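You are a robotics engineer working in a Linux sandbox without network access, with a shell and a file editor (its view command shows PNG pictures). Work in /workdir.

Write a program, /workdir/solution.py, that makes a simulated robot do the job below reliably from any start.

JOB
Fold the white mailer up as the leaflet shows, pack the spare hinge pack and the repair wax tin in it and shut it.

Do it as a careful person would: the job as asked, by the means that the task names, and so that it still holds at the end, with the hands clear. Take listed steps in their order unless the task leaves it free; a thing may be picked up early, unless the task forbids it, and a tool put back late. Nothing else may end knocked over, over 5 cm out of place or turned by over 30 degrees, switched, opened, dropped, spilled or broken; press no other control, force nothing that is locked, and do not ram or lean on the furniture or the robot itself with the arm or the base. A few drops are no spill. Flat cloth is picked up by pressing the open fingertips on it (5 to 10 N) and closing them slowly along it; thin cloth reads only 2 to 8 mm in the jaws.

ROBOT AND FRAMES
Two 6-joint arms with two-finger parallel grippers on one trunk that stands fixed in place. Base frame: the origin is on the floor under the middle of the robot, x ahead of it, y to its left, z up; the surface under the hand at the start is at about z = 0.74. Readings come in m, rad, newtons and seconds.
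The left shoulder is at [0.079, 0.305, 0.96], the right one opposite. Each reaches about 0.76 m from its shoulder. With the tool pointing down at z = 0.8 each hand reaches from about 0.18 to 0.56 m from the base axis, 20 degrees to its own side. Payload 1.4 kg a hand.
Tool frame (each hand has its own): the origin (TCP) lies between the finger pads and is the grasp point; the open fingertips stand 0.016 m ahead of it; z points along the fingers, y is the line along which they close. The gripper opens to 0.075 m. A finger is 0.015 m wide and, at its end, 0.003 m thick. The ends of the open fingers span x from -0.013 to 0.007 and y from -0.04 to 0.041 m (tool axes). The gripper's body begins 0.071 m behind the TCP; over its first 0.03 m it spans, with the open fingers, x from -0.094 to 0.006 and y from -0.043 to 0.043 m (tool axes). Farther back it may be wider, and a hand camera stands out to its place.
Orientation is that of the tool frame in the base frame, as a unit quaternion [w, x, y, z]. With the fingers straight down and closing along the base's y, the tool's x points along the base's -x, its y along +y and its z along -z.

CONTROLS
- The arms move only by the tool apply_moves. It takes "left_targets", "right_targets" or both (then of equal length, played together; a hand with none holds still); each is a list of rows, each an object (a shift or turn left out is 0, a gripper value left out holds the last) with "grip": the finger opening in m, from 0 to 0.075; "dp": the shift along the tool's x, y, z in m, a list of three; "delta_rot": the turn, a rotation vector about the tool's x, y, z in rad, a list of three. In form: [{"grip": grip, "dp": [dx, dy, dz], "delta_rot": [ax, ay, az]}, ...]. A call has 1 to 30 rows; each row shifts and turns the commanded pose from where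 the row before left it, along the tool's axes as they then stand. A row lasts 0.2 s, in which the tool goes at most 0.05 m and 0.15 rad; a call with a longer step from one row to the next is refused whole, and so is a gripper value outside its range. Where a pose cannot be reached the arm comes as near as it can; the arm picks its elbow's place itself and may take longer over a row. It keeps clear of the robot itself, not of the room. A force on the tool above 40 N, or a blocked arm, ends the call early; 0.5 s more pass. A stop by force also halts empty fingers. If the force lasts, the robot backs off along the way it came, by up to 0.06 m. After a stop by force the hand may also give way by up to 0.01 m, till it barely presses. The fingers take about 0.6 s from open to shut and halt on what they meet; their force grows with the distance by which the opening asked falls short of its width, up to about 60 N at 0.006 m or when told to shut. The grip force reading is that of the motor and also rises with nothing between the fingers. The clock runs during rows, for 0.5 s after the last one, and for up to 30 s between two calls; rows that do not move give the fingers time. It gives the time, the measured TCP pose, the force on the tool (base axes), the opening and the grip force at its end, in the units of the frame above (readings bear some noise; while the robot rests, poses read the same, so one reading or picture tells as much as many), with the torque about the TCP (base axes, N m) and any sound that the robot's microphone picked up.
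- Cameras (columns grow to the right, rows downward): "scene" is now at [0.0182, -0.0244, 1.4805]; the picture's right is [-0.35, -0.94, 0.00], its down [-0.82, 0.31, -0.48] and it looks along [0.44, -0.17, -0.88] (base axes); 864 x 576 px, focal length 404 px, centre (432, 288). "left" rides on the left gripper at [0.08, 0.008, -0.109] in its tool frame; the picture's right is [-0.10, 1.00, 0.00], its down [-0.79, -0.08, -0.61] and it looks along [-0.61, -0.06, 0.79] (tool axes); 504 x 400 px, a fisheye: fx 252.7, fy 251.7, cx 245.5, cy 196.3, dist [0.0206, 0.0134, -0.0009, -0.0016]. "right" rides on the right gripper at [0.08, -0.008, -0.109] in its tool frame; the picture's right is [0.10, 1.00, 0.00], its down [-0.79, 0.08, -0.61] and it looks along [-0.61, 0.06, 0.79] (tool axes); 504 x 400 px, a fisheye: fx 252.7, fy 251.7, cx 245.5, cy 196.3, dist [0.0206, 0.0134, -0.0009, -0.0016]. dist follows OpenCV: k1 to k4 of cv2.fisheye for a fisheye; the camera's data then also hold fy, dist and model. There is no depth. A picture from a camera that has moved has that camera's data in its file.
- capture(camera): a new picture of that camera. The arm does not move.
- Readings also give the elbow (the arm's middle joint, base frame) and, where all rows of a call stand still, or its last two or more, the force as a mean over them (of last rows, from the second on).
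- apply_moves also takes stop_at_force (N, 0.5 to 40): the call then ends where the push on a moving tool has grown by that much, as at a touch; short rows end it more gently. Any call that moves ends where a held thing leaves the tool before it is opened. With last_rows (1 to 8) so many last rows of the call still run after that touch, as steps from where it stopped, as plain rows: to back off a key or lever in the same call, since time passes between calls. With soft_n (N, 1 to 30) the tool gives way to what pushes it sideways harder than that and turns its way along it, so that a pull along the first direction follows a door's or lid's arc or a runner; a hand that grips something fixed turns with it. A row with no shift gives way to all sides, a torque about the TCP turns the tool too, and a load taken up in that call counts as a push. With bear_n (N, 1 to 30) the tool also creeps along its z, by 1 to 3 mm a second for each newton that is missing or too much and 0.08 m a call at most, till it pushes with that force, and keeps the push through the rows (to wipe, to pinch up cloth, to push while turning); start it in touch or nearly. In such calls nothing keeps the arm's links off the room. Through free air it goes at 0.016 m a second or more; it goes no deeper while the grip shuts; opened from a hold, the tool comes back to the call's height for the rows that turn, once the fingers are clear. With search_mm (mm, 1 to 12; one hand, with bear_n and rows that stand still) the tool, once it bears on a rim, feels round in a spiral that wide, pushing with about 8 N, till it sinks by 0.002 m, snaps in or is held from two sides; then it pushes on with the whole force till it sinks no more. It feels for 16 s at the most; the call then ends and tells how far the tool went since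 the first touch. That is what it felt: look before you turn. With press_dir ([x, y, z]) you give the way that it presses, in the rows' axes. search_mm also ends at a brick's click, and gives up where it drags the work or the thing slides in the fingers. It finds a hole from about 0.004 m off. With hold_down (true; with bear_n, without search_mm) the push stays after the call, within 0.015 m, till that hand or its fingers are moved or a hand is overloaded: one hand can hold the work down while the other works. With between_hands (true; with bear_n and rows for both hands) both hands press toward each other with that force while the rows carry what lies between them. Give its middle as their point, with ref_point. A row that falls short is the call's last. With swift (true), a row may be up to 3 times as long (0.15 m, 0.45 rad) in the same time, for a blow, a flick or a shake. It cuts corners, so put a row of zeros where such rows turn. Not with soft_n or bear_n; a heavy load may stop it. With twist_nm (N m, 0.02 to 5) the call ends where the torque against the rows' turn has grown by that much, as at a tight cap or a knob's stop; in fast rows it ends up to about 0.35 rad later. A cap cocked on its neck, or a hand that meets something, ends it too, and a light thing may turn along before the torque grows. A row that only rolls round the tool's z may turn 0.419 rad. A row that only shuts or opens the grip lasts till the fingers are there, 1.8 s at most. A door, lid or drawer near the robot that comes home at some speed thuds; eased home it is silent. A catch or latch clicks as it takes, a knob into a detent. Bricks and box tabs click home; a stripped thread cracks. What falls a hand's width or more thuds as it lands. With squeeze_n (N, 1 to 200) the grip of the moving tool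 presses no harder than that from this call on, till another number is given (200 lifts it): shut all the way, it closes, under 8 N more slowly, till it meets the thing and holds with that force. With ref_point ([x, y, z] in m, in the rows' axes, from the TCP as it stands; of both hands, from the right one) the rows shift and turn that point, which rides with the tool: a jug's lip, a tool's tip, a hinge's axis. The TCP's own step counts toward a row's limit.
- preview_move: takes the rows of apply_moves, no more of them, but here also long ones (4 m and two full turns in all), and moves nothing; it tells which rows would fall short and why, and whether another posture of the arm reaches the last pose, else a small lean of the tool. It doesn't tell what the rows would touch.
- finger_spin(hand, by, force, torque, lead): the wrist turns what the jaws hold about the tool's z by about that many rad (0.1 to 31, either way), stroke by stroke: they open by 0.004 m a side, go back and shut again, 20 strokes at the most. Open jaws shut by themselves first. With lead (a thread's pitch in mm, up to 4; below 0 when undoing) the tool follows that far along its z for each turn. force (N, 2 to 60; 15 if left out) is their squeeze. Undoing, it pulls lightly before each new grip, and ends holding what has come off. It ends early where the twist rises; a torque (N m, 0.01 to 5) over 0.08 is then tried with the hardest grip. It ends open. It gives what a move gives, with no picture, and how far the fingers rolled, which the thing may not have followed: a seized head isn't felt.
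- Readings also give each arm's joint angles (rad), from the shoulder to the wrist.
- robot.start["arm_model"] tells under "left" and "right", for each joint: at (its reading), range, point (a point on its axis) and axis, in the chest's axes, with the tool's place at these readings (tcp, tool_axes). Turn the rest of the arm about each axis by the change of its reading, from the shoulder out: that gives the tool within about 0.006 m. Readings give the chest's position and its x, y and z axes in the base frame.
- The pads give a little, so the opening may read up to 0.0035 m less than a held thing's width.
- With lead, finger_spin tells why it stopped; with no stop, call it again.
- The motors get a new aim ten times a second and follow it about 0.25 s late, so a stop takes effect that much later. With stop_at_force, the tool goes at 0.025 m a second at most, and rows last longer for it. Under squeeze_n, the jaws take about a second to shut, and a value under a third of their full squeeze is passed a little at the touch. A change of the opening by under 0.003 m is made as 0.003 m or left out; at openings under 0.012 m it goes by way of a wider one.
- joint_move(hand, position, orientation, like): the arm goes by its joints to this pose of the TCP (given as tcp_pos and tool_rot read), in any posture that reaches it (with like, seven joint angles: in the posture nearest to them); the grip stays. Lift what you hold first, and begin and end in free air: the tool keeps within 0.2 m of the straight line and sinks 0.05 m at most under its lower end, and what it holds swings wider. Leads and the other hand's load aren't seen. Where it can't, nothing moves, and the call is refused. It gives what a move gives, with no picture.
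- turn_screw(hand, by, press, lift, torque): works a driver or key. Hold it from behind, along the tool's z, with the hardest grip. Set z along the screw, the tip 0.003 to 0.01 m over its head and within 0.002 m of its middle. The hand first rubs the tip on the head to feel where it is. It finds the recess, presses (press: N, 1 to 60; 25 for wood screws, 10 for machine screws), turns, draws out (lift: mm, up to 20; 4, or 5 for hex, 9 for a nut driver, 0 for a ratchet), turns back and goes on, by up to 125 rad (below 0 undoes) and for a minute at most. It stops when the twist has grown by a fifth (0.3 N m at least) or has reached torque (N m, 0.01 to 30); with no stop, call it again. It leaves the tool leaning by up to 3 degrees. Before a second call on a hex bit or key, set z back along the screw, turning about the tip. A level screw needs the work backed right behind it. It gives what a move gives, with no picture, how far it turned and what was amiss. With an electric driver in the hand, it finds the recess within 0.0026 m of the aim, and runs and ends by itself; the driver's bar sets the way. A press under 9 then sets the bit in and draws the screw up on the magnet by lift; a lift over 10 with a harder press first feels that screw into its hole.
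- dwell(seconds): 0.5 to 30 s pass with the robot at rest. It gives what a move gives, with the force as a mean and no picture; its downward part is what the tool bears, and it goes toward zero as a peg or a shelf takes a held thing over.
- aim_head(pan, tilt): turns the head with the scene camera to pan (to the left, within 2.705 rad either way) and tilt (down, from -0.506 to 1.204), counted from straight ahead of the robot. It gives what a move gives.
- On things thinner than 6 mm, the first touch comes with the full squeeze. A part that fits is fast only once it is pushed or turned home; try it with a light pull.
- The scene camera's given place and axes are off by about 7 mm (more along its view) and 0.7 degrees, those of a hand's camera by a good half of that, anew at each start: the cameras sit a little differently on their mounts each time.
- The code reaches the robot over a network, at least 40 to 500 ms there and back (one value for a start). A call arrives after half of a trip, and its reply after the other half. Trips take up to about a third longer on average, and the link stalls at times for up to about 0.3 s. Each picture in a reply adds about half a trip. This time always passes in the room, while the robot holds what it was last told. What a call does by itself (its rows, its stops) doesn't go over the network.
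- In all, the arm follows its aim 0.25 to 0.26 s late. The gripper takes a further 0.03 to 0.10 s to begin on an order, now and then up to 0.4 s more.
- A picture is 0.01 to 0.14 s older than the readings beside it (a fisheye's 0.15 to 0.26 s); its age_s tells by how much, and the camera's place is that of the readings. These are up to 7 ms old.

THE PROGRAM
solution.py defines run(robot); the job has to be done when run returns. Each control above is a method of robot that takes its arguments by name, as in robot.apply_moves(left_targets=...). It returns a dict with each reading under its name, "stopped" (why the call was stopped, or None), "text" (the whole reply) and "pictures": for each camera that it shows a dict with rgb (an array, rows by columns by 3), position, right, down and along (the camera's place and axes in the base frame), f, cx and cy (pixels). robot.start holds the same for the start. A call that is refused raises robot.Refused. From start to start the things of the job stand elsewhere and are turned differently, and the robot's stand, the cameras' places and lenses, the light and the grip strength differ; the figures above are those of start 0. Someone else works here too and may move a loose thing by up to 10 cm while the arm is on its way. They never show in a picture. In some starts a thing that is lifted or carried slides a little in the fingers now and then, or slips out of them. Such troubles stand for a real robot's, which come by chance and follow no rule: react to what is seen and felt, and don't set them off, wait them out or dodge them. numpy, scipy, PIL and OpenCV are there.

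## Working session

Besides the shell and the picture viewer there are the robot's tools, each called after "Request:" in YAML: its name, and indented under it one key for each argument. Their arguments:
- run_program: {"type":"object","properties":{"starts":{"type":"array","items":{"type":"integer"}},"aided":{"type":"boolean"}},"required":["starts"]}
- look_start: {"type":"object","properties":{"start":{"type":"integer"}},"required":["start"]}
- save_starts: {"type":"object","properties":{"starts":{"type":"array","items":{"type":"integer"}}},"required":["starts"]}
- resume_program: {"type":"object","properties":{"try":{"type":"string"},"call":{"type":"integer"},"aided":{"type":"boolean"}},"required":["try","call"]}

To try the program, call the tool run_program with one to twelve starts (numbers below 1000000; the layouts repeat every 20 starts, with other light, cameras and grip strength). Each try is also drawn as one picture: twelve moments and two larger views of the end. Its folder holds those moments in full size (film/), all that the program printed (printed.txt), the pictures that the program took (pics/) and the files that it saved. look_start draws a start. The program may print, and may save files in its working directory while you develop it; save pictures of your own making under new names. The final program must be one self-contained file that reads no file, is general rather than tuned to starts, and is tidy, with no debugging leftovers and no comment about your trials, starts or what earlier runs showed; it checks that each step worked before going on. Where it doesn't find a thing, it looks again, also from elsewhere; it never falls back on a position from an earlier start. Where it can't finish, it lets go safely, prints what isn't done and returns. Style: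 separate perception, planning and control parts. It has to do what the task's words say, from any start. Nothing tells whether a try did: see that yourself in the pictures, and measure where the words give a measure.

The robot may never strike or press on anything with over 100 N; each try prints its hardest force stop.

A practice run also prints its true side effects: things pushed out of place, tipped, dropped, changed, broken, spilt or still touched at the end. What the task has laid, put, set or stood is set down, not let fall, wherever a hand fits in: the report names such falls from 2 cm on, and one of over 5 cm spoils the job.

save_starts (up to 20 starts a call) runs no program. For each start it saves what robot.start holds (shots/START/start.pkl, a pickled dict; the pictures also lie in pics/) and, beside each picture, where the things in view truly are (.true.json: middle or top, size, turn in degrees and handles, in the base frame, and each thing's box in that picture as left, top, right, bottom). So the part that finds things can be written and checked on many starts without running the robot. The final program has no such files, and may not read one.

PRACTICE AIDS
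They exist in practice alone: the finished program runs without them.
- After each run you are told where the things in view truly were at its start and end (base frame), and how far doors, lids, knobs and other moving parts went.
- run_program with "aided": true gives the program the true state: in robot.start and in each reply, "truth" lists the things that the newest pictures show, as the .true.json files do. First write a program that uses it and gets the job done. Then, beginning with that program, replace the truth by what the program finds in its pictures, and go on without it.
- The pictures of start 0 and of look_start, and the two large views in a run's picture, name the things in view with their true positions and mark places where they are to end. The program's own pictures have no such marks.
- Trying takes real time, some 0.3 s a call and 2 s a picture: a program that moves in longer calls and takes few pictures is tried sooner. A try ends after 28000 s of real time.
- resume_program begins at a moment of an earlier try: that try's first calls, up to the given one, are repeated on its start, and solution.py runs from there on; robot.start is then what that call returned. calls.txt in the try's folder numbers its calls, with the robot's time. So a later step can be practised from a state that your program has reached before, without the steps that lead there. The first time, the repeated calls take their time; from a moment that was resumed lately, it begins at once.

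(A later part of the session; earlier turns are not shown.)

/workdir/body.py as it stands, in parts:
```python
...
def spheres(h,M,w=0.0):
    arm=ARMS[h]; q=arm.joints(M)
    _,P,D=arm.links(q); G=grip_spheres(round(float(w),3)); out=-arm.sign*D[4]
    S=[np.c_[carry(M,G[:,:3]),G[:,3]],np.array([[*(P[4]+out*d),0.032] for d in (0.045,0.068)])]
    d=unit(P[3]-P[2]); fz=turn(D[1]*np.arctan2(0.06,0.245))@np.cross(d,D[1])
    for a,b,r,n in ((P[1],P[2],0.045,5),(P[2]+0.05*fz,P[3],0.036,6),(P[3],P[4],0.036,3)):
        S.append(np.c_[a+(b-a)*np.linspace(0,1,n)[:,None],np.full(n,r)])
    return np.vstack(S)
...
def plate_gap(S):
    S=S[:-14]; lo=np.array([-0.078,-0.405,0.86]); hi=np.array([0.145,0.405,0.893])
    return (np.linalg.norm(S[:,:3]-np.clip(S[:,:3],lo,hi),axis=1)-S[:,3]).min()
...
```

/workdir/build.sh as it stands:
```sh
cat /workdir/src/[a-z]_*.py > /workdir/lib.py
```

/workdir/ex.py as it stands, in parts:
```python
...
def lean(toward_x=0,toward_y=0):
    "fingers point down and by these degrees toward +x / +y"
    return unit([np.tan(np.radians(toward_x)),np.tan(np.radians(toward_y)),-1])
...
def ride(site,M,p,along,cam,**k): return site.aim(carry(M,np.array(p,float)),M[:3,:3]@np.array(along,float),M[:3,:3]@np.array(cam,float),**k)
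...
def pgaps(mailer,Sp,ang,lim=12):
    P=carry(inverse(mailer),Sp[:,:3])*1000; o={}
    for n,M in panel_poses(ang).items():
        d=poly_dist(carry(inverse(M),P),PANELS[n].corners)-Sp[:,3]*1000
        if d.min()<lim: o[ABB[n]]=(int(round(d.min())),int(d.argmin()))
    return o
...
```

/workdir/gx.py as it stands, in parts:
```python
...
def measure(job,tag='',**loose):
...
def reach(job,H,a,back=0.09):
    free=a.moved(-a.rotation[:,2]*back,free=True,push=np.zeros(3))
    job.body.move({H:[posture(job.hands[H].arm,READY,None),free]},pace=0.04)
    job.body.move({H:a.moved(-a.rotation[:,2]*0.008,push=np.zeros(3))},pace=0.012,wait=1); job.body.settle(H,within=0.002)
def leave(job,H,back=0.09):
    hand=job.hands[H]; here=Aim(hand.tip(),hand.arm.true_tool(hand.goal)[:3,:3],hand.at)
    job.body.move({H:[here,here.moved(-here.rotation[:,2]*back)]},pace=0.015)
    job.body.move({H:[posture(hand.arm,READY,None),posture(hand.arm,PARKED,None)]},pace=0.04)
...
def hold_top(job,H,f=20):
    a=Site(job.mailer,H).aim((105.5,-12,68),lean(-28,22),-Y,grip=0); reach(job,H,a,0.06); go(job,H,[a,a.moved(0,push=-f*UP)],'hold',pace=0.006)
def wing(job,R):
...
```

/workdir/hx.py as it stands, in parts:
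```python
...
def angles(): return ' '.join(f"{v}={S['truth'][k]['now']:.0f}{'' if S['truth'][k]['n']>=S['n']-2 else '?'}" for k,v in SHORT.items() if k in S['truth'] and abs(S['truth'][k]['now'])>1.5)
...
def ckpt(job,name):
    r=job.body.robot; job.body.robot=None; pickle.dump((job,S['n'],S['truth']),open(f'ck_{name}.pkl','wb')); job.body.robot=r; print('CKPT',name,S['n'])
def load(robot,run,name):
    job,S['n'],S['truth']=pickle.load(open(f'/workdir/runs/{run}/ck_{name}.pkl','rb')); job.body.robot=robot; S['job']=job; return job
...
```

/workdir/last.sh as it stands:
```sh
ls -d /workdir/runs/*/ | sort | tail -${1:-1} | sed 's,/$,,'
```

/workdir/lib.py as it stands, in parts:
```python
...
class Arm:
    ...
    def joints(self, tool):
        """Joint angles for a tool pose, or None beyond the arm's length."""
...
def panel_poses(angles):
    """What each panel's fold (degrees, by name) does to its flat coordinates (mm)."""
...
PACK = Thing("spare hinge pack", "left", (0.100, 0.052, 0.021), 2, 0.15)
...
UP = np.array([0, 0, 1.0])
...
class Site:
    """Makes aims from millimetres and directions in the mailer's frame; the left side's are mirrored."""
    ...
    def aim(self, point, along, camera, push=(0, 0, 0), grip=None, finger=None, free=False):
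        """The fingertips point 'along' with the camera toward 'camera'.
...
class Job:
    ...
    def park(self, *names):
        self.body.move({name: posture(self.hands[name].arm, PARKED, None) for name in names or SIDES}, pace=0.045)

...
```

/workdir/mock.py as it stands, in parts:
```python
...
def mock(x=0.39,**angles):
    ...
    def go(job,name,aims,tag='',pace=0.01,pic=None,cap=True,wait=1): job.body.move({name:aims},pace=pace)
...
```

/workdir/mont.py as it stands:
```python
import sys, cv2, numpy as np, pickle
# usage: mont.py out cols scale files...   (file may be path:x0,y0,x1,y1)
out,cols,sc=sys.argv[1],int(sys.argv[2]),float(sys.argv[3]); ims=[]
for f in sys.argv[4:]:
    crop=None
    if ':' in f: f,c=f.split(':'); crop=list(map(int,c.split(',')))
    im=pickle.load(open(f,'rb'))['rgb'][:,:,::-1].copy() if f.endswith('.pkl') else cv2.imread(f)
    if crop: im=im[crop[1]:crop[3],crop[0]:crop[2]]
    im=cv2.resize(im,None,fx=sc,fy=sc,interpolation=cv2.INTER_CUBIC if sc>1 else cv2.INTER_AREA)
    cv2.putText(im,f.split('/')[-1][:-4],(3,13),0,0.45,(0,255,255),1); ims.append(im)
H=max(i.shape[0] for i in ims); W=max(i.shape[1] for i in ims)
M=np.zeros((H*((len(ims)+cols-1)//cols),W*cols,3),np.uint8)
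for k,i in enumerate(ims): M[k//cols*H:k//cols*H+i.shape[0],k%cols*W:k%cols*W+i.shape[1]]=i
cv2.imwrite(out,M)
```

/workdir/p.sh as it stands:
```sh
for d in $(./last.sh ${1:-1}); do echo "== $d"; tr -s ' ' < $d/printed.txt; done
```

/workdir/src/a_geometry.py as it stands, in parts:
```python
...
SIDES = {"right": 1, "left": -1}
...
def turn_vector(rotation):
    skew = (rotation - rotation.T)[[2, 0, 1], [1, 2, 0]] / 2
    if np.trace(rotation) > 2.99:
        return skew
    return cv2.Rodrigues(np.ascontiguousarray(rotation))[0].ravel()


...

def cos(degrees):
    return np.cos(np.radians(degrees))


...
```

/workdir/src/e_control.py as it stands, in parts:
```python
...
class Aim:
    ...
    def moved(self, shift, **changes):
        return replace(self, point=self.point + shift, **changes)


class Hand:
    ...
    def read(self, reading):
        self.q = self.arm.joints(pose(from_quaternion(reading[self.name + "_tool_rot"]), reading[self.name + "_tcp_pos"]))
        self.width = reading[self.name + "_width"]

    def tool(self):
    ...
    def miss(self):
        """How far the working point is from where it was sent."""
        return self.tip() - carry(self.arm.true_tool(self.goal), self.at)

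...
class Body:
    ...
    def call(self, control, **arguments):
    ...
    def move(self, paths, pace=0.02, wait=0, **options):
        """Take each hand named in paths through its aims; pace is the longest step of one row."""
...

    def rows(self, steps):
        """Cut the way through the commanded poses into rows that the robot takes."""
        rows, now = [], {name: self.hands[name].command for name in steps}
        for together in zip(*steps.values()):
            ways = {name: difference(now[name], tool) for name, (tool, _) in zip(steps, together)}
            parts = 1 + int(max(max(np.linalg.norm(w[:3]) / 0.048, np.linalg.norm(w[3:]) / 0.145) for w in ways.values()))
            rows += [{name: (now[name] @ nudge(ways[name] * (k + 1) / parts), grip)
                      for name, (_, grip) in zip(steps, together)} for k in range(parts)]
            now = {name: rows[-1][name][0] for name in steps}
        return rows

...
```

```bash
cd /workdir; tail -32 runs/055_start11/calls.txt | cut -c1-220; python mont.py tmp/m.png 3 1 runs/055_start11/w0.pkl:180,40,684,440 runs/055_start11/w90.pkl:180,40,684,440 runs/055_start11/w170.pkl:180,40,684,440
```

```text
480 876.5 s apply_moves
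481 878.0 s apply_moves
482 879.8 s apply_moves
483 881.4 s apply_moves
484 883.4 s apply_moves
485 887.8 s apply_moves
486 888.0 s capture
487 888.5 s capture
488 893.3 s apply_moves
489 895.3 s apply_moves
490 897.9 s apply_moves
491 898.1 s capture
492 902.7 s apply_moves
493 903.9 s apply_moves
494 904.2 s capture
495 907.2 s apply_moves
496 907.4 s capture
497 909.8 s apply_moves
498 910.0 s capture
499 912.0 s apply_moves
500 912.3 s capture
501 914.2 s apply_moves
502 914.5 s capture
503 916.5 s apply_moves
504 916.8 s capture
505 918.1 s apply_moves
506 918.5 s capture
507 919.8 s apply_moves
508 920.1 s capture
509 923.2 s apply_moves
510 923.5 s capture
511 926.9 s apply_moves
```

View /workdir/tmp/m.png

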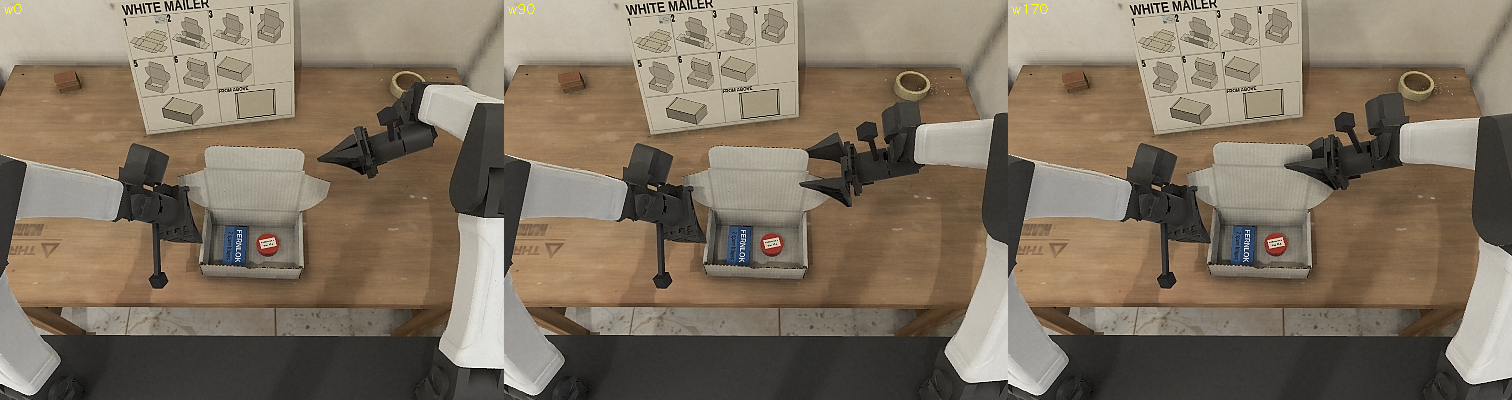

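```bash
cd /workdir; cat > solution.py <<'E'
import sys; sys.path.insert(0,'/workdir')
from gx import *
def quat(R):
    v=turn_vector(R); a=np.linalg.norm(v); return [float(np.cos(a/2)),*(v/a*np.sin(a/2)).tolist()]
@guard
def run(robot):
    job=load(robot,'055_start11','packed')
    for n,h in job.hands.items(): print(n,h.miss()*1000,(h.q-h.goal)*1000,h.trim*1000)
    for n,h in job.hands.items():
        t=robot.start['time_s']
        r=job.body.call('joint_move',hand=n,position=h.command[:3,3].tolist(),orientation=quat(h.command[:3,:3]),like=list(robot.start[n+'_joint angles']))
        print(n,h.miss()*1000,(h.q-h.goal)*1000,r['time_s']-t)
    hold_top(job,'left'); wing(job,'right')
E
grep -n "joint" runs/055_start11/solution.py; python - <<'E'
import pickle
d=pickle.load(open('/workdir/shots/11/start.pkl','rb')); print([k for k in d])
E
```

```text
['stopped', 'text', 'time_s', 'left_tcp_pos', 'left_tool_rot', 'left_wrist_force', 'left_ft_torque', 'left_width', 'left_gripper_force', 'left_joint angles', 'left_elbow', 'right_tcp_pos', 'right_tool_rot', 'right_wrist_force', 'right_ft_torque', 'right_width', 'right_gripper_force', 'right_joint angles', 'right_elbow', 'chest position', 'chest axes', 'head pan, tilt', 'pictures', 'arm_model']
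```

Request:
resume_program:
  try: "055_start11"
  call: 487
  aided: true

```text
start 11: the program ran to its end; ended at 929 s after 26 calls; force stops 0; side effects: spares box left roll is still touched; picture: runs/056_start11/film.png
truly, at the start (base frame, m): white mailer middle [0.395, 0.06, 0.741], turned -97.0 degrees; spare hinge pack middle [0.352, 0.373, 0.75], turned -128.0 degrees; white mailer inside top [0.399, 0.06, 0.743], turned -97.0 degrees; repair wax tin middle [0.491, -0.223, 0.749], turned -63.0 degrees; white mailer left front ear middle [0.315, 0.207, 0.741], turned to -0.0 degrees (shut 90.0, open 0.0); white mailer front wall middle [0.297, 0.073, 0.741], turned to 0.0 degrees (shut 90.0, open 0.0); white mailer left outer wall middle [0.413, 0.2, 0.741], turned to 0.0 degrees (shut 90.0, open 0.0); white mailer left wall top middle [0.418, 0.236, 0.741], turned to 0.0 degrees (shut 90.0, open 0.0); white mailer left inner wall middle [0.422, 0.271, 0.741], turned to 0.0 degrees (shut 90.0, open 0.0); white mailer left back ear middle [0.509, 0.181, 0.741], turned to 0.0 degrees (shut 90.0, open 0.0); white mailer right front ear middle [0.28, -0.061, 0.741], turned to -0.0 degrees (shut 90.0, open 0.0); white mailer back wall middle [0.493, 0.048, 0.741], turned to -0.0 degrees (shut 90.0, open 0.0); white mailer right outer wall middle [0.376, -0.079, 0.741], turned to 0.0 degrees (shut 90.0, open 0.0); white mailer right inner wall middle [0.367, -0.15, 0.741], turned to 0.0 degrees (shut 90.0, open 0.0); white mailer right wall top middle [0.372, -0.115, 0.741], turned to 0.0 degrees (shut 90.0, open 0.0); white mailer right back ear middle [0.474, -0.086, 0.741], turned to 0.0 degrees (shut 90.0, open 0.0)
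truly, at the end (base frame, m): white mailer middle [0.369, -0.009, 0.741], turned -102.0 degrees; spare hinge pack middle [0.378, 0.029, 0.753], turned 168.0 degrees; white mailer inside top [0.373, -0.01, 0.743], turned -102.0 degrees; repair wax tin middle [0.375, -0.044, 0.752], turned -87.0 degrees; white mailer left wall top middle [0.391, 0.094, 0.808], turned to 69.0 degrees (shut 90.0, open 0.0); white mailer left inner wall middle [0.39, 0.09, 0.777], turned to 108.8 degrees (shut 90.0, open 0.0); white mailer left lid wing middle [0.456, 0.097, 0.873], turned to -1.0 degrees (shut 90.0, open 0.0); white mailer front wall middle [0.302, 0.005, 0.774], turned to 86.8 degrees (shut 90.0, open 0.0); white mailer lid middle [0.431, -0.022, 0.871], turned to 0.9 degrees (shut 90.0, open 0.0); white mailer back wall middle [0.434, -0.022, 0.774], turned to 91.1 degrees (shut 90.0, open 0.0); white mailer tuck flap middle [0.428, -0.021, 0.965], turned to -0.0 degrees (shut 90.0, open 0.0); white mailer right wall top middle [0.348, -0.112, 0.807], turned to 79.9 degrees (shut 90.0, open 0.0); white mailer right inner wall middle [0.348, -0.108, 0.776], turned to 99.4 degrees (shut 90.0, open 0.0); white mailer right outer wall middle [0.347, -0.115, 0.774], turned to 89.7 degrees (shut 90.0, open 0.0); white mailer right lid wing middle [0.405, -0.14, 0.873], turned to 1.1 degrees (shut 90.0, open 0.0)
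truly, parts that move: white mailer left front ear turns from 90 (shut) to 0 (open) degrees: -0 at the start, -0 to -0 on the way, -0 at the end; white mailer front wall turns from 90 (shut) to 0 (open) degrees: 0 at the start, 0 to 86.8 on the way, 86.8 at the end; white mailer left outer wall turns from 90 (shut) to 0 (open) degrees: 0 at the start, 0 to 90.4 on the way, 90.4 at the end; white mailer left wall top turns from 90 (shut) to 0 (open) degrees: 0 at the start, 0 to 69.5 on the way, 69 at the end; white mailer left inner wall turns from 90 (shut) to 0 (open) degrees: 0 at the start, 0 to 109.5 on the way, 108.8 at the end; white mailer left back ear turns from 90 (shut) to 0 (open) degrees: 0 at the start, 0 to 0 on the way, 0 at the end; white mailer right front ear turns from 90 (shut) to 0 (open) degrees: -0 at the start, -0 to 89.6 on the way, 89.6 at the end; white mailer back wall turns from 90 (shut) to 0 (open) degrees: -0 at the start, -0 to 91.2 on the way, 91.1 at the end
```

```bash
cd /workdir; sh p.sh
```

```text
== /workdir/runs/056_start11
right [ 10.213 10.393 -28.626] [-114.855 -7.592 145.075 -144.008 -254.283 -109.334] [-0. 0. -0. 0. -0. 0.]
left [-3.863 -2.925 1.749] [-10.525 -27.939 19.079 0.681 -8.858 -12.497] [ 0. 0. -0. -0. 0. 0.]
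right [ 3.895 7.468 -5.273] [-16.257 -10.821 33.666 -20.433 -71.142 -43.02 ] 1.2000000000000455
left [-3.613 -3.042 1.799] [ -9.601 -29.424 20.296 -0.824 -9.816 -16.01 ] 2.2000000000000455
493 hold F[-4.4,-5.1,25.3] L[-110,-14,68]m[-4,-2,0] | F=87 B=86 lfe=90? lbe=91? lo=90? lt=69 li=110 rfe=90 rbe=90? ro=90 rt=80 ri=100 @386,-3,741,-92
496 before F[1.1,6.6,-1.9] R[140,93,123]m[-1,-2,-2] | F=87 B=86 lfe=90? lbe=91? lo=90? lt=69 li=109 rfe=90 rbe=90? ro=90 rt=80 ri=100 @386,-4,741,-92
498 30 F[3.8,6.3,-2.0] R[140,55,127]m[0,-2,-1]w13.9 | F=87 B=91 L=6 lfe=90? lbe=91? lo=90? lt=69 li=109 rfe=90 rbe=90? ro=90 rt=80 ri=99 rw=8 @386,-4,741,-92
500 60 F[3.4,6.2,-2.3] R[122,41,132]m[1,3,2]w55.9 | F=87 B=91 L=8 lfe=90? lbe=91? lo=90 lt=69 li=109 rfe=90 rbe=90? ro=90 rt=80 ri=99 rw=6 @379,-6,741,-96
502 90 F[1.9,6.1,-2.3] R[99,37,134]m[0,6,4]w61.1 | F=87 B=91 L=9 lfe=90? lbe=91? lo=90 lt=69 li=109 rfe=90? rbe=90? ro=90 rt=80 ri=99 rw=7 @376,-7,741,-98
504 120 F[1.6,6.5,-1.5] R[78,44,134]m[2,8,4]w45.8 | F=87 B=91 L=9 lfe=90? lbe=91? lo=90 lt=69 li=109 rfe=90? rbe=90? ro=90 rt=80 ri=99 rw=6 @376,-7,741,-98
506 150 F[1.7,-3.8,1.7] R[62,55,133]m[2,3,4]w26.9 | F=87 B=91 L=5 lfe=90? lbe=91? lo=90 lt=69 li=109 rfe=90 rbe=90? ro=90 rt=80 ri=99 rw=2 @376,-7,741,-98
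508 160 F[1.3,-5.5,1.5] R[57,61,131]m[1,2,3]w19.9 | F=87 B=91 L=4 lfe=90? lbe=91? lo=90? lt=69 li=109 rfe=90 rbe=90? ro=90 rt=80 ri=99 rw=2 @376,-7,741,-98
510 170 F[0.9,-5.3,0.7] R[55,68,130]m[1,2,3]w12.8 | F=87 B=91 L=3 lfe=90? lbe=91? lo=90? lt=69 li=109 rfe=90 rbe=90? ro=90 rt=80 ri=99 rw=2 @376,-7,741,-98
512 off F[-0.5,1.0,-2.1] R[162,15,161]m[-1,4,1]w69.9 | F=87 B=91 L=4 lfe=90? lbe=91? lo=90? lt=69 li=109 rfe=90 rbe=90? ro=90 rt=80 ri=99 rw=4 @369,-9,741,-102
 
```

```bash
cd /workdir
python - <<'E'
s=open('src/a_geometry.py').read()
s=s.replace('''def cos(degrees):''','''def to_quaternion(rotation):
    vector = turn_vector(rotation)
    angle = np.linalg.norm(vector)
    return np.r_[np.cos(angle / 2), vector * np.sinc(angle / 2 / np.pi) / 2]


def cos(degrees):''')
open('src/a_geometry.py','w').write(s)
s=open('src/e_control.py').read()
s=s.replace('''        self.width = reading[self.name + "_width"]
''','''        self.width, self.joint_angles = reading[self.name + "_width"], list(reading[self.name + "_joint angles"])
''')
s=s.replace('''    def rows(self, steps):''','''    def anchor(self, name):
        """Rows are relative, so give a hand in free air its commanded pose outright."""
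        hand = self.hands[name]
        self.call("joint_move", hand=name, position=hand.command[:3, 3].tolist(),
                  orientation=to_quaternion(hand.command[:3, :3]).tolist(), like=hand.joint_angles)

    def rows(self, steps):''')
open('src/e_control.py','w').write(s)
s=open('gx.py').read()
s+='''
def sync(job):
    for n,h in job.hands.items():
        h.joint_angles=list(S.get('last',job.body.robot.start)[n+'_joint angles']); job.body.anchor(n)
def seat(job,names,f=15):
    A={H:Site(job.mailer,H).aim((104,-8,70),lean(0,14),X,grip=0.03) for H in names}
    for H,a in A.items(): reach(job,H,a,0.05)
    for k in (3,8,f,0):
        job.body.move({H:a.moved(0,push=-k*UP) for H,a in A.items()},pace=0.006,wait=2); st(job,f'seat{k}',name=f'seat{k}')
    for H in A: leave(job,H,0.05)
def hold_middle(job,H,f=20):
    a=Site(job.mailer,H).aim((0,-15,3),lean(-14,24),-Y,grip=0); reach(job,H,a,0.1); go(job,H,[a,a.moved(0,push=-f*UP)],'hold',pace=0.006)
'''
open('gx.py','w').write(s)
E
sh build.sh
cat > tmp/t4.py <<'E'
import sys; sys.path.insert(0,'/workdir')
from mock import *
LIM[0]=12
box=dict(front=88,right_front_ear=90,left_front_ear=90,right_back_ear=90,left_back_ear=90,**{f'{s}_{p}':90 for s in SIDES for p in('outer','top','inner')})
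for b in (86,):
    job=mock(0.39,back=b,**box); print(b)
    seat(job,['left']); hold_middle(job,'left'); IGN.add('rw'); wing(job,'right')
E
python tmp/t4.py
```

```text
86
   seat:134 | l:lt=-2(f4@1/2) l:li=-1(f4@1/2)
   seat:134 | l:lt=-2(f4@0/2) l:li=-1(f4@0/2)
   seat:134 | l:lt=-2(f4@0/2) l:li=-1(f4@0/2)
   seat:134 | l:lt=-2(f4@0/4) l:li=-1(f4@0/4)
   seat:135 leave:82 | l:lt=-2(f4@0/5)
   wing:123 | rq=5(q4)
   wing:124 | r:L=-1(f38@1/4)
   wing:124 | r:L=-1(f38@0/1)
   wing:124 | r:L=-1(f38@0/1)
   wing:125 | r:L=-1(f38@0/10)
```

```bash
cd /workdir; cat > solution.py <<'E'
import sys; sys.path.insert(0,'/workdir')
from gx import *
@guard
def run(robot):
    job=load(robot,'055_start11','packed'); sync(job)
    seat(job,['left','right']); measure(job)
    hold_middle(job,'left'); wing(job,'right'); st(job,'end')
E
```

```text
(no output)
```

Request:
resume_program:
  try: "055_start11"
  call: 487
  aided: true

```text
start 11: the program ran to its end; ended at 905 s after 5 calls; force stops 0; side effects: none; picture: runs/057_start11/film.png
truly, at the start (base frame, m): white mailer middle [0.395, 0.06, 0.741], turned -97.0 degrees; spare hinge pack middle [0.352, 0.373, 0.75], turned -128.0 degrees; white mailer inside top [0.399, 0.06, 0.743], turned -97.0 degrees; repair wax tin middle [0.491, -0.223, 0.749], turned -63.0 degrees; white mailer left front ear middle [0.315, 0.207, 0.741], turned to -0.0 degrees (shut 90.0, open 0.0); white mailer front wall middle [0.297, 0.073, 0.741], turned to 0.0 degrees (shut 90.0, open 0.0); white mailer left outer wall middle [0.413, 0.2, 0.741], turned to 0.0 degrees (shut 90.0, open 0.0); white mailer left wall top middle [0.418, 0.236, 0.741], turned to 0.0 degrees (shut 90.0, open 0.0); white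 mailer left inner wall middle [0.422, 0.271, 0.741], turned to 0.0 degrees (shut 90.0, open 0.0); white mailer left back ear middle [0.509, 0.181, 0.741], turned to 0.0 degrees (shut 90.0, open 0.0); white mailer right front ear middle [0.28, -0.061, 0.741], turned to -0.0 degrees (shut 90.0, open 0.0); white mailer back wall middle [0.493, 0.048, 0.741], turned to -0.0 degrees (shut 90.0, open 0.0); white mailer right outer wall middle [0.376, -0.079, 0.741], turned to 0.0 degrees (shut 90.0, open 0.0); white mailer right inner wall middle [0.367, -0.15, 0.741], turned to 0.0 degrees (shut 90.0, open 0.0); white mailer right wall top middle [0.372, -0.115, 0.741], turned to 0.0 degrees (shut 90.0, open 0.0); white mailer right back ear middle [0.474, -0.086, 0.741], turned to 0.0 degrees (shut 90.0, open 0.0)
truly, at the end (base frame, m): white mailer middle [0.386, -0.003, 0.741], turned -92.0 degrees; spare hinge pack middle [0.388, 0.036, 0.753], turned 179.0 degrees; white mailer inside top [0.39, -0.003, 0.743], turned -92.0 degrees; repair wax tin middle [0.396, -0.037, 0.752], turned -77.0 degrees; white mailer left wall top middle [0.389, 0.102, 0.808], turned to 69.5 degrees (shut 90.0, open 0.0); white mailer left inner wall middle [0.389, 0.098, 0.777], turned to 109.0 degrees (shut 90.0, open 0.0); white mailer right wall top middle [0.382, -0.108, 0.807], turned to 79.7 degrees (shut 90.0, open 0.0); white mailer right lid wing middle [0.456, -0.126, 0.873], turned to 1.3 degrees (shut 90.0, open 0.0); white mailer right inner wall middle [0.382, -0.104, 0.776], turned to 99.6 degrees (shut 90.0, open 0.0); white mailer right outer wall middle [0.382, -0.111, 0.774], turned to 89.6 degrees (shut 90.0, open 0.0); white mailer front wall middle [0.317,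 0.0, 0.774], turned to 86.8 degrees (shut 90.0, open 0.0); white mailer lid middle [0.46, -0.005, 0.871], turned to 0.1 degrees (shut 90.0, open 0.0); white mailer back wall middle [0.454, -0.005, 0.774], turned to 86.4 degrees (shut 90.0, open 0.0); white mailer tuck flap middle [0.466, -0.005, 0.965], turned to -0.0 degrees (shut 90.0, open 0.0)
truly, parts that move: white mailer left front ear turns from 90 (shut) to 0 (open) degrees: -0 at the start, -0 to -0 on the way, -0 at the end; white mailer front wall turns from 90 (shut) to 0 (open) degrees: 0 at the start, 0 to 86.8 on the way, 86.8 at the end; white mailer left outer wall turns from 90 (shut) to 0 (open) degrees: 0 at the start, 0 to 89.9 on the way, 89.9 at the end; white mailer left wall top turns from 90 (shut) to 0 (open) degrees: 0 at the start, 0 to 69.5 on the way, 69.5 at the end; white mailer left inner wall turns from 90 (shut) to 0 (open) degrees: 0 at the start, 0 to 109 on the way, 109 at the end; white mailer left back ear turns from 90 (shut) to 0 (open) degrees: 0 at the start, 0 to 0 on the way, 0 at the end; white mailer right front ear turns from 90 (shut) to 0 (open) degrees: -0 at the start, -0 to 89.6 on the way, 89.6 at the end; white mailer back wall turns from 90 (shut) to 0 (open) degrees: -0 at the start, -0 to 86.4 on the way, 86.4 at the end
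```

```bash
cd /workdir; sh p.sh
```

```text
== /workdir/runs/057_start11
 ! 492 right hand out of reach, approached as far as the arm can: row 25 (row 25: the arm would meet the other arm; short by 0.01 m and 0.07 rad)
TROUBLE 492 a move was cut short: out of reach ['run:6', 'seat:132', 'reach:78', 'move:620']
 
```

```bash
cd /workdir; sed -i "s/seat(job,\['left','right'\])/seat(job,['left']); seat(job,['right'])/" solution.py
```

```text
(no output)
```

Request:
resume_program:
  try: "055_start11"
  call: 487
  aided: true

```text
start 11: the program ran to its end; ended at 980 s after 53 calls; force stops 0; side effects: spares box is still touched; picture: runs/058_start11/film.png
truly, at the start (base frame, m): white mailer middle [0.395, 0.06, 0.741], turned -97.0 degrees; spare hinge pack middle [0.352, 0.373, 0.75], turned -128.0 degrees; white mailer inside top [0.399, 0.06, 0.743], turned -97.0 degrees; repair wax tin middle [0.491, -0.223, 0.749], turned -63.0 degrees; white mailer left front ear middle [0.315, 0.207, 0.741], turned to -0.0 degrees (shut 90.0, open 0.0); white mailer front wall middle [0.297, 0.073, 0.741], turned to 0.0 degrees (shut 90.0, open 0.0); white mailer left outer wall middle [0.413, 0.2, 0.741], turned to 0.0 degrees (shut 90.0, open 0.0); white mailer left wall top middle [0.418, 0.236, 0.741], turned to 0.0 degrees (shut 90.0, open 0.0); white mailer left inner wall middle [0.422, 0.271, 0.741], turned to 0.0 degrees (shut 90.0, open 0.0); white mailer left back ear middle [0.509, 0.181, 0.741], turned to 0.0 degrees (shut 90.0, open 0.0); white mailer right front ear middle [0.28, -0.061, 0.741], turned to -0.0 degrees (shut 90.0, open 0.0); white mailer back wall middle [0.493, 0.048, 0.741], turned to -0.0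 degrees (shut 90.0, open 0.0); white mailer right outer wall middle [0.376, -0.079, 0.741], turned to 0.0 degrees (shut 90.0, open 0.0); white mailer right inner wall middle [0.367, -0.15, 0.741], turned to 0.0 degrees (shut 90.0, open 0.0); white mailer right wall top middle [0.372, -0.115, 0.741], turned to 0.0 degrees (shut 90.0, open 0.0); white mailer right back ear middle [0.474, -0.086, 0.741], turned to 0.0 degrees (shut 90.0, open 0.0)
truly, at the end (base frame, m): white mailer middle [0.386, -0.003, 0.741], turned -92.0 degrees; spare hinge pack middle [0.388, 0.036, 0.753], turned 179.0 degrees; repair wax tin middle [0.397, -0.037, 0.752], turned -77.0 degrees; white mailer front wall middle [0.319, -0.001, 0.774], turned to 88.0 degrees (shut 90.0, open 0.0); white mailer back wall middle [0.453, -0.005, 0.774], turned to 88.9 degrees (shut 90.0, open 0.0); white mailer left inner wall middle [0.389, 0.098, 0.777], turned to 107.9 degrees (shut 90.0, open 0.0); white mailer right inner wall middle [0.383, -0.104, 0.775], turned to 92.1 degrees (shut 90.0, open 0.0); white mailer right front ear middle [0.345, -0.107, 0.774], turned to 89.6 degrees (shut 90.0, open 0.0); white mailer right outer wall middle [0.383, -0.112, 0.774], turned to 89.6 degrees (shut 90.0, open 0.0); white mailer left wall top middle [0.389, 0.102, 0.808], turned to 69.5 degrees (shut 90.0, open 0.0); white mailer right wall top middle [0.383, -0.108, 0.807], turned to 87.3 degrees (shut 90.0, open 0.0); white mailer lid middle [0.457, -0.005, 0.871], turned to -1.3 degrees (shut 90.0, open 0.0); white mailer right lid wing middle [0.429, -0.1, 0.874], turned to 93.4 degrees (shut 90.0, open 0.0); white mailer left lid wing middle [0.46, 0.116, 0.873], turned to 0.2 degrees (shut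 90.0, open 0.0); white mailer tuck flap middle [0.461, -0.005, 0.965], turned to -0.3 degrees (shut 90.0, open 0.0)
truly, parts that move: white mailer left front ear turns from 90 (shut) to 0 (open) degrees: -0 at the start, -0 to -0 on the way, -0 at the end; white mailer front wall turns from 90 (shut) to 0 (open) degrees: 0 at the start, 0 to 88 on the way, 88 at the end; white mailer left outer wall turns from 90 (shut) to 0 (open) degrees: 0 at the start, 0 to 89.9 on the way, 89.8 at the end; white mailer left wall top turns from 90 (shut) to 0 (open) degrees: 0 at the start, 0 to 70 on the way, 69.5 at the end; white mailer left inner wall turns from 90 (shut) to 0 (open) degrees: 0 at the start, 0 to 109 on the way, 107.9 at the end; white mailer left back ear turns from 90 (shut) to 0 (open) degrees: 0 at the start, 0 to 0 on the way, 0 at the end; white mailer right front ear turns from 90 (shut) to 0 (open) degrees: -0 at the start, -0 to 89.6 on the way, 89.6 at the end; white mailer back wall turns from 90 (shut) to 0 (open) degrees: -0 at the start, -0 to 91.2 on the way, 88.9 at the end
```

```bash
cd /workdir; sh p.sh | sed -E 's/ [lr][fb]e=[0-9]+\??//g; s/ [lr]o=[0-9]+\??//g'
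```

```text
== /workdir/runs/058_start11
493 seat3 L[-103,-11,75]m[1,-3,5]w30.2 | F=87 B=86 lt=70 li=109 rt=80 ri=100 @386,-3,741,-92
495 seat8 L[-104,-11,75]m[0,-3,5]w30.0 | F=87 B=86 lt=70 li=109 rt=80 ri=100 @386,-3,741,-92
497 seat15 L[-104,-12,74]m[0,-4,4]w30.0 | F=87 B=86 lt=70 li=108 rt=80 ri=100 @386,-3,741,-92
499 seat0 L[-104,-10,76]m[0,-2,6]w30.2 | F=87 B=86 lt=70 li=108 rt=80 ri=100 @386,-3,741,-92
 ! 505 heard: click, click
506 seat3 R[105,-10,73]m[1,-2,3]w29.8 | F=87 B=86 lt=70 li=108 rt=81 ri=98 @386,-3,741,-92
508 seat8 R[105,-11,72]m[1,-3,2]w29.8 | F=87 B=87 lt=70 li=108 rt=81 ri=98 @386,-3,741,-92
510 seat15 R[105,-12,70]m[1,-4,0]w29.6 | F=87 B=87 lt=70 li=108 rt=87 ri=92 @386,-3,741,-92
512 seat0 R[105,-9,72]m[1,-1,2]w30.0 | F=87 B=87 lt=70 li=108 rt=87 ri=92 @386,-3,741,-92
515 M 389,2,-92.2 (true 386,-3,-92) ok0.83 F=87 B=87(90)(90) rt=85(87) ri=95 lw=4 lt=85 li=95
519 hold F[-3.8,-3.4,25.4] L[-2,-17,5]m[-3,-2,2] | F=87 B=87 lt=70 li=108 rt=87 ri=92 @386,-3,741,-92
522 before F[1.9,6.0,-2.0] R[138,91,124]m[-3,-2,-1] | F=88 B=87 lt=70 li=108 rt=87 ri=92 @386,-3,741,-92
524 30 F[3.2,5.9,-2.3] R[139,52,126]m[0,-3,-2]w13.7 | F=88 B=91 L=7 lt=70 li=108 rt=87 ri=92 rw=10 @386,-3,741,-92
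526 60 F[4.8,6.1,-1.8] R[124,39,129]m[3,3,0]w55.6 | F=88 B=91 L=8 lt=70 li=108 rt=87 ri=92 rw=40 @386,-3,741,-92
528 90 F[3.6,4.4,-1.7] R[99,30,128]m[0,0,-2]w61.9 | F=88 B=91 lt=70 li=108 rt=87 ri=92 rw=99 @386,-3,741,-92
530 120 F[2.7,4.6,-1.2] R[77,35,129]m[1,0,-1]w45.4 | F=88 B=90 L=-3 lt=70 li=108 rt=87 ri=92 rw=128 @386,-3,741,-92
532 150 F[2.6,-5.3,2.2] R[63,49,127]m[3,-2,-1]w27.1 | F=88 B=89 L=-3 lt=70 li=108 rt=87 ri=92 rw=151 @386,-3,741,-92
534 160 F[2.3,-5.4,1.6] R[58,54,127]m[2,-3,-1]w20.2 | F=88 B=89 L=-3 lt=70 li=108 rt=87 ri=92 rw=160 @386,-3,741,-92
536 170 F[1.7,-5.3,1.4] R[56,63,128]m[2,-2,0]w12.2 | F=88 B=89 L=-3 lt=70 li=108 rt=87 ri=92 rw=169 @386,-3,741,-92
538 off F[0.1,-0.6,-2.2] R[162,9,160]m[-1,-1,0]w70.3 | F=88 B=89 lt=70 li=108 rt=87 ri=92 rw=93 @386,-3,741,-92
540 end L[-1,-17,5]m[-1,-3,2] | F=88 B=89 lt=70 li=108 rt=87 ri=92 rw=93 @386,-3,741,-92
 
```

```bash
cd /workdir; for r in 051 053; do echo $r; tr -s ' ' < runs/${r}_start11/printed.txt | sed -E 's/ [FB]=[0-9]+\??//g' | grep -A18 -E '^[0-9]+ 150' | cut -c1-170; done
```

```text
051
376 150 F[0.8,-1.7,6.1] R[79,-5,32]m[1,0,4]w33.6 | lfe=95 lbe=91? rfe=90 rbe=90 ro=90 rt=99 ri=49 @385,-3,741,-92
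378 160 F[0.3,-2.6,8.8] R[87,-3,29]m[2,2,5]w24.6 | lfe=95 lbe=91? rfe=90 rbe=90 ro=90 rt=98 ri=61 @385,-3,741,-92
380 170 F[0.4,-3.6,15.8] R[92,-4,29]m[-1,2,8]w21.4 | lfe=95 lbe=91? rfe=93 rbe=92 ro=90 rt=89 ri=74 @385,-3,741,-92
382 180 F[1.4,-1.3,7.7] R[98,-4,29]m[-2,1,9]w15.1 | lfe=95 lbe=91? rfe=92 rbe=92 ro=90 rt=74 ri=97 @385,-3,741,-92
384 pinch F[1.9,-3.9,13.3] R[106,-4,29]m[1,1,9]w8.4 | lfe=95 lbe=91? rfe=90 rbe=90 ro=90 rt=72 ri=108 @385,-2,741,-92
386 open F[0.0,0.0,2.0] R[108,-6,19]m[3,-1,-1]w29.4 | lfe=95 lbe=91? rfe=90 rbe=90 ro=90 rt=78 ri=101 @385,-2,741,-92
388 up F[1.3,-0.2,-3.5] R[107,-39,83]m[2,-1,1]w29.4 | lfe=95 lbe=91? rfe=90 rbe=90 ro=90 rt=78 ri=101 @385,-2,741,-92
393 end | lfe=95? lbe=91? rfe=90 rbe=90? ro=90? rt=79 ri=101? @385,-2,741,-92
CKPT side1 393
 
053
420 150 F[1.7,-1.5,5.0] L[-71,-2,24]m[1,3,6]w38.9 | lfe=95? lbe=91? lo=90 lt=99 li=50 rfe=90 rbe=90? ro=90 rt=80 ri=100 @385,-2,741,-92
422 0.03 F[0.6,-1.3,4.5] L[-111,-1,21]m[-1,3,6]w28.8 | lfe=95? lbe=91? lo=90 lt=99 li=60 rfe=90 rbe=90? ro=90 rt=80 ri=100 @385,-2,741,-92
 grip 1.3
424 0.024 F[2.1,1.3,0.7] L[-110,-1,20]m[0,4,5]w25.0 | lfe=95? lbe=91? lo=90 lt=90 li=73 rfe=90 rbe=90? ro=90 rt=80 ri=100 @385,-2,741,-92
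 grip 5.7
 ! 425 stopped in row 3 (left hand): the held thing left the tool; the commanded pose is now the measured one
427 0.018 F[0.8,2.6,1.4] L[-110,-2,21]m[0,3,6]w16.8 | lfe=95? lbe=91? lo=90 lt=74 li=97 rfe=90 rbe=90? ro=90 rt=80 ri=100 @386,-2,741,-92
 grip 10.4
429 0.012 F[1.2,1.4,1.5] L[-109,-2,21]m[1,3,6]w12.2 | lfe=95? lbe=91? lo=90 lt=69 li=107 rfe=90 rbe=90? ro=90 rt=80 ri=100 @386,-2,741,-92
 grip 7.0
431 0.006 F[2.5,2.2,2.4] L[-108,-1,21]m[2,3,6]w8.6 | lfe=95? lbe=91? lo=90 lt=69 li=111 rfe=90 rbe=90? ro=90 rt=80 ri=100 @386,-3,742,-92
 grip 26.9
433 pinch F[-3.4,-3.1,5.8] L[-105,0,22]m[0,5,7]w8.6 | lfe=95? lbe=91? lo=90 lt=70 li=110 rfe=90 rbe=90? ro=90 rt=80 ri=100 @386,-3,741,-92
435 open F[-2.0,-2.0,1.2] L[-106,-4,15]m[-1,1,0]w30.2 | lfe=95? lbe=91? lo=90 lt=69 li=109 rfe=90 rbe=90? ro=90 rt=80 ri=100 @386,-3,741,-92
437 up F[0.7,2.9,-0.1] L[-103,-36,78]m[1,2,2]w30.2 | lfe=95? lbe=91? lo=90 lt=69 li=109 rfe=90 rbe=90? ro=90 rt=80 ri=100 @386,-3,741,-92
442 M 389,2,-92.2 (true 386,-3,-92) ok0.81 rfe=82(90) rbe=82 ro=89(90) rt=85(80) ri=95(100) lw=3 lfe=97 lbe=101 lo=89 lt=85 li=95
CKPT sides 442
 
```

```bash
cd /workdir; cat >> gx.py <<'E'
def lock(job,R,sq=15):
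    S_=Site(job.mailer,R); C=lambda g,z=17,f=0: S_.aim((105.3,-5,z),lean(0,28),-Y,grip=g,push=(0,0,-f))
    reach(job,R,C(0.03,75),0.02); go(job,R,C(0.03),'around',cap=False)
    job.body.move({R:C(0)},wait=4,squeeze_n=sq); st(job,'pinch %.0f'%S['last'][R+'_gripper_force'])
    for f in (6,12,18,24): go(job,R,C(0,15,f),f'down{f}',pace=0.005)
    job.body.move({R:[C(0,15),C(0.03,15)]},wait=2,squeeze_n=200); st(job,'open'); leave(job,R,0.08)
E
cat > solution.py <<'E'
import sys; sys.path.insert(0,'/workdir')
from gx import *
@guard
def run(robot):
    job=load(robot,'055_start11','packed'); sync(job)
    lock(job,'left'); lock(job,'right',10); measure(job)
    for R in ('right','left'):
        hold_middle(job,OTHER[R]); wing(job,R); leave(job,OTHER[R]); job.angles[R+' wing']=92; measure(job)
    sync(job); ckpt(job,'wings')
E
cat > q.sh <<'E'
sh p.sh $1 | sed -E 's/ [lr][fb]e=[0-9]+\??(\([0-9]+\))?//g; s/ [lr]o=[0-9]+\??(\([0-9]+\))?//g'
E
```

```text
(no output)
```

Request:
resume_program:
  try: "055_start11"
  call: 487
  aided: true

```text
start 11: the program ran to its end; ended at 944 s after 35 calls; force stops 0; side effects: spares box is still touched; spares box right side is still touched; spares box right inner is still touched; picture: runs/059_start11/film.png
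truly, at the start (base frame, m): white mailer middle [0.395, 0.06, 0.741], turned -97.0 degrees; spare hinge pack middle [0.352, 0.373, 0.75], turned -128.0 degrees; white mailer inside top [0.399, 0.06, 0.743], turned -97.0 degrees; repair wax tin middle [0.491, -0.223, 0.749], turned -63.0 degrees; white mailer left front ear middle [0.315, 0.207, 0.741], turned to -0.0 degrees (shut 90.0, open 0.0); white mailer front wall middle [0.297, 0.073, 0.741], turned to 0.0 degrees (shut 90.0, open 0.0); white mailer left outer wall middle [0.413, 0.2, 0.741], turned to 0.0 degrees (shut 90.0, open 0.0); white mailer left wall top middle [0.418, 0.236, 0.741], turned to 0.0 degrees (shut 90.0, open 0.0); white mailer left inner wall middle [0.422, 0.271, 0.741], turned to 0.0 degrees (shut 90.0, open 0.0); white mailer left back ear middle [0.509, 0.181, 0.741], turned to 0.0 degrees (shut 90.0, open 0.0); white mailer right front ear middle [0.28, -0.061, 0.741], turned to -0.0 degrees (shut 90.0, open 0.0); white mailer back wall middle [0.493, 0.048, 0.741], turned to -0.0 degrees (shut 90.0, open 0.0); white mailer right outer wall middle [0.376, -0.079, 0.741], turned to 0.0 degrees (shut 90.0, open 0.0); white mailer right inner wall middle [0.367, -0.15, 0.741], turned to 0.0 degrees (shut 90.0, open 0.0); white mailer right wall top middle [0.372, -0.115, 0.741], turned to 0.0 degrees (shut 90.0, open 0.0); white mailer right back ear middle [0.474, -0.086, 0.741], turned to 0.0 degrees (shut 90.0, open 0.0)
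truly, at the end (base frame, m): white mailer middle [0.385, -0.002, 0.741], turned -92.0 degrees; spare hinge pack middle [0.388, 0.037, 0.753], turned 179.0 degrees; white mailer inside top [0.389, -0.002, 0.743], turned -92.0 degrees; repair wax tin middle [0.396, -0.036, 0.752], turned -77.0 degrees; white mailer right outer wall middle [0.382, -0.11, 0.774], turned to 89.8 degrees (shut 90.0, open 0.0); white mailer right inner wall middle [0.382, -0.104, 0.776], turned to 99.4 degrees (shut 90.0, open 0.0); white mailer right front ear middle [0.345, -0.106, 0.773], turned to 89.6 degrees (shut 90.0, open 0.0); white mailer right wall top middle [0.382, -0.107, 0.807], turned to 80.9 degrees (shut 90.0, open 0.0); white mailer front wall middle [0.319, 0.0, 0.774], turned to 89.3 degrees (shut 90.0, open 0.0); white mailer back wall middle [0.452, -0.004, 0.774], turned to 89.3 degrees (shut 90.0, open 0.0); white mailer right lid wing middle [0.449, -0.126, 0.873], turned to 1.3 degrees (shut 90.0, open 0.0); white mailer lid middle [0.453, -0.004, 0.871], turned to 0.1 degrees (shut 90.0, open 0.0); white mailer left inner wall middle [0.389, 0.099, 0.776], turned to 98.7 degrees (shut 90.0, open 0.0); white mailer left outer wall middle [0.389, 0.106, 0.774], turned to 89.6 degrees (shut 90.0, open 0.0); white mailer left wall top middle [0.389, 0.103, 0.807], turned to 80.5 degrees (shut 90.0, open 0.0); white mailer tuck flap middle [0.455, -0.004, 0.965], turned to -0.0 degrees (shut 90.0, open 0.0)
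truly, parts that move: white mailer left front ear turns from 90 (shut) to 0 (open) degrees: -0 at the start, -0 to -0 on the way, -0 at the end; white mailer front wall turns from 90 (shut) to 0 (open) degrees: 0 at the start, 0 to 89.3 on the way, 89.3 at the end; white mailer left outer wall turns from 90 (shut) to 0 (open) degrees: 0 at the start, 0 to 90 on the way, 89.6 at the end; white mailer left wall top turns from 90 (shut) to 0 (open) degrees: 0 at the start, 0 to 80.5 on the way, 80.5 at the end; white mailer left inner wall turns from 90 (shut) to 0 (open) degrees: 0 at the start, 0 to 110.1 on the way, 98.7 at the end; white mailer left back ear turns from 90 (shut) to 0 (open) degrees: 0 at the start, 0 to 0 on the way, 0 at the end; white mailer right front ear turns from 90 (shut) to 0 (open) degrees: -0 at the start, -0 to 89.6 on the way, 89.6 at the end; white mailer back wall turns from 90 (shut) to 0 (open) degrees: -0 at the start, -0 to 89.3 on the way, 89.3 at the end
```

```bash
cd /workdir; sh q.sh
```

```text
== /workdir/runs/059_start11
494 around F[0.3,0.8,1.5] L[-108,-7,16]m[-2,-2,-1]w30.4 | 
496 pinch 21 L[-106,-6,16]m[-1,-1,-1]w8.8 | F=87 B=86 lt=70? li=110 rt=80 ri=100 @386,-2,741,-92
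498 down6 F[0.2,-1.4,12.0] L[-107,-7,16]m[-1,-2,1]w8.8 | F=87 B=86 lt=70? li=110 rt=80 ri=100 @386,-2,741,-92
500 down12 F[0.3,-2.7,18.0] L[-107,-7,16]m[-2,-3,0]w8.8 | F=87 B=86 lt=70? li=108 rt=80 ri=100 @386,-2,741,-92
502 down18 F[-0.9,-2.3,24.0] L[-108,-8,14]m[-3,-3,-1]w8.8 | F=87 B=86 lt=70? li=102 rt=80 ri=100 @386,-2,741,-92
 ! 503 heard: click, click
504 down24 F[0.2,-2.4,26.1] L[-112,-13,9]m[-6,-8,-6]w8.8 | F=87 B=87 lt=70? li=100 rt=80 ri=100 @386,-2,741,-92
506 open L[-106,-7,14]m[0,-2,-2]w29.8 | F=87 B=87 lt=70? li=99 rt=80 ri=100 @386,-2,741,-92
513 around F[-0.6,0.4,2.2] R[106,-7,15]m[1,-2,-2]w29.8 | 
 ! 514 heard: click, click
515 pinch 8 R[105,-7,14]m[0,-2,-3]w9.2 | F=89 B=89 lt=80 li=99 rt=81 ri=100 @386,-2,741,-92
517 down6 F[0.9,-1.7,10.9] R[105,-8,13]m[0,-3,-2]w9.2 | F=89 B=89 lt=80 li=99 rt=81 ri=100 @386,-2,741,-92
519 down12 F[-0.7,-0.4,11.9] R[105,-10,7]m[0,-5,-8]w9.2 | F=89 B=89 lt=80 li=99 rt=81 ri=99 @385,-2,741,-92
521 down18 F[0.2,0.3,17.5] R[106,-12,5]m[1,-7,-10]w9.2 | F=89 B=89 lt=80 li=99 rt=81 ri=99 @385,-2,741,-92
 ! 522 right hand out of reach, approached as far as the arm can: row 2 (row 2: the arm would meet the robot's body; short by 0.011 m and 0.035 rad)
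TROUBLE 522 a move was cut short: out of reach ['run:6', 'lock:142', 'go:23', 'move:620']
 
```

```bash
cd /workdir
cat > tmp/t5.py <<'E'
import sys; sys.path.insert(0,'/workdir')
from mock import *
box=dict(front=88,right_front_ear=90,left_front_ear=90,right_back_ear=90,left_back_ear=90,**{f'{s}_{p}':90 for s in SIDES for p in('outer','top','inner')})
job=mock(0.39,back=89,**box); S_=Site(job.mailer); arm=job.hands['right'].arm
hold=Site(job.mailer,'left').aim((0,-15,3),lean(-14,24),-Y,grip=0); Sh=body.spheres('left',hold.tool)
for d in (20,35,50,65,80):
  for side in (1,-1):
   for L0 in (0,):
    o=[]
    for T in (0,30,60,90,115):
        ang={**job.angles,'lid':L0,'tuck':T,'right wing':92}; M=panel_poses(ang)['tuck']
        a=ride(S_,M,(68,260.8+33,1.5),(-sin(d),-cos(d),0),side*np.array([cos(d),-sin(d),0]),grip=0)
        q=arm.joints(a.tool)
        if q is None: o.append('--'); continue
        m=np.minimum(q-JOINT_LOW,JOINT_HIGH-q); Sp=body.spheres('right',a.tool); g=pgaps(job.mailer,Sp,ang,8); g.pop('T',0)
        o.append(f"q{m.argmin()+1}:{m.min():.2f} p{body.plate_gap(Sp)*1000:.0f} g{body.gap(Sp,Sh)*1000:.0f} "+' '.join(f'{k}{v[0]}' for k,v in g.items()))
    print(d,side,L0,' | '.join(o))
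E
python tmp/t5.py
```

```text
20 1 0 q4:0.05 p319 g69  | q4:0.94 p252 g44  | q3:0.68 p171 g17  | q4:-0.06 p82 g14  | q4:-0.86 p65 g-2 rw5
20 -1 0 q6:0.15 p307 g69  | q6:0.13 p252 g56  | q6:0.23 p178 g45  | q4:-0.15 p107 g44  | q4:-0.93 p90 g23 rw-8
35 1 0 q4:0.31 p315 g70  | q6:0.94 p252 g54  | q3:0.55 p173 g35  | q4:-0.14 p92 g32  | q4:-0.87 p79 g30 rw-4
35 -1 0 q6:0.21 p294 g70  | q6:0.21 p252 g57  | q6:0.31 p186 g49  | q4:-0.12 p106 g48  | q4:-0.81 p114 g53 rw-4
50 1 0 q4:0.53 p307 g70  | q5:0.89 p252 g58  | q3:0.50 p179 g47  | q4:-0.16 p114 g45  | q4:-0.81 p104 g53 rw-8
50 -1 0 q6:0.24 p283 g70  | q6:0.26 p253 g58  | q6:0.34 p187 g50  | q4:-0.04 p111 g49  | q4:-0.63 p119 g53 rw-8
65 1 0 q5:0.44 p298 g70  | q5:0.56 p252 g58  | q3:0.51 p184 g51  | q4:-0.11 p145 g50  | q4:-0.66 p139 g54 rw-8
65 -1 0 q6:0.20 p275 g70  | q6:0.25 p256 g58  | q6:0.35 p192 g51  | q4:0.08 p127 g50 rw7 | q4:-0.41 p134 g54 rw-6
80 1 0 q5:0.19 p289 g70  | q5:0.26 p252 g59  | q5:0.32 p195 g51  | q4:-0.01 p175 g50 rw8 | q4:-0.42 p175 g55 rw-5
80 -1 0 q6:-0.10 p271 g70  | q6:0.07 p262 g59  | q5:0.25 p203 g51  | q4:0.21 p152 g50 rw5 | q4:-0.13 p159 g55 L7 rw-6
```

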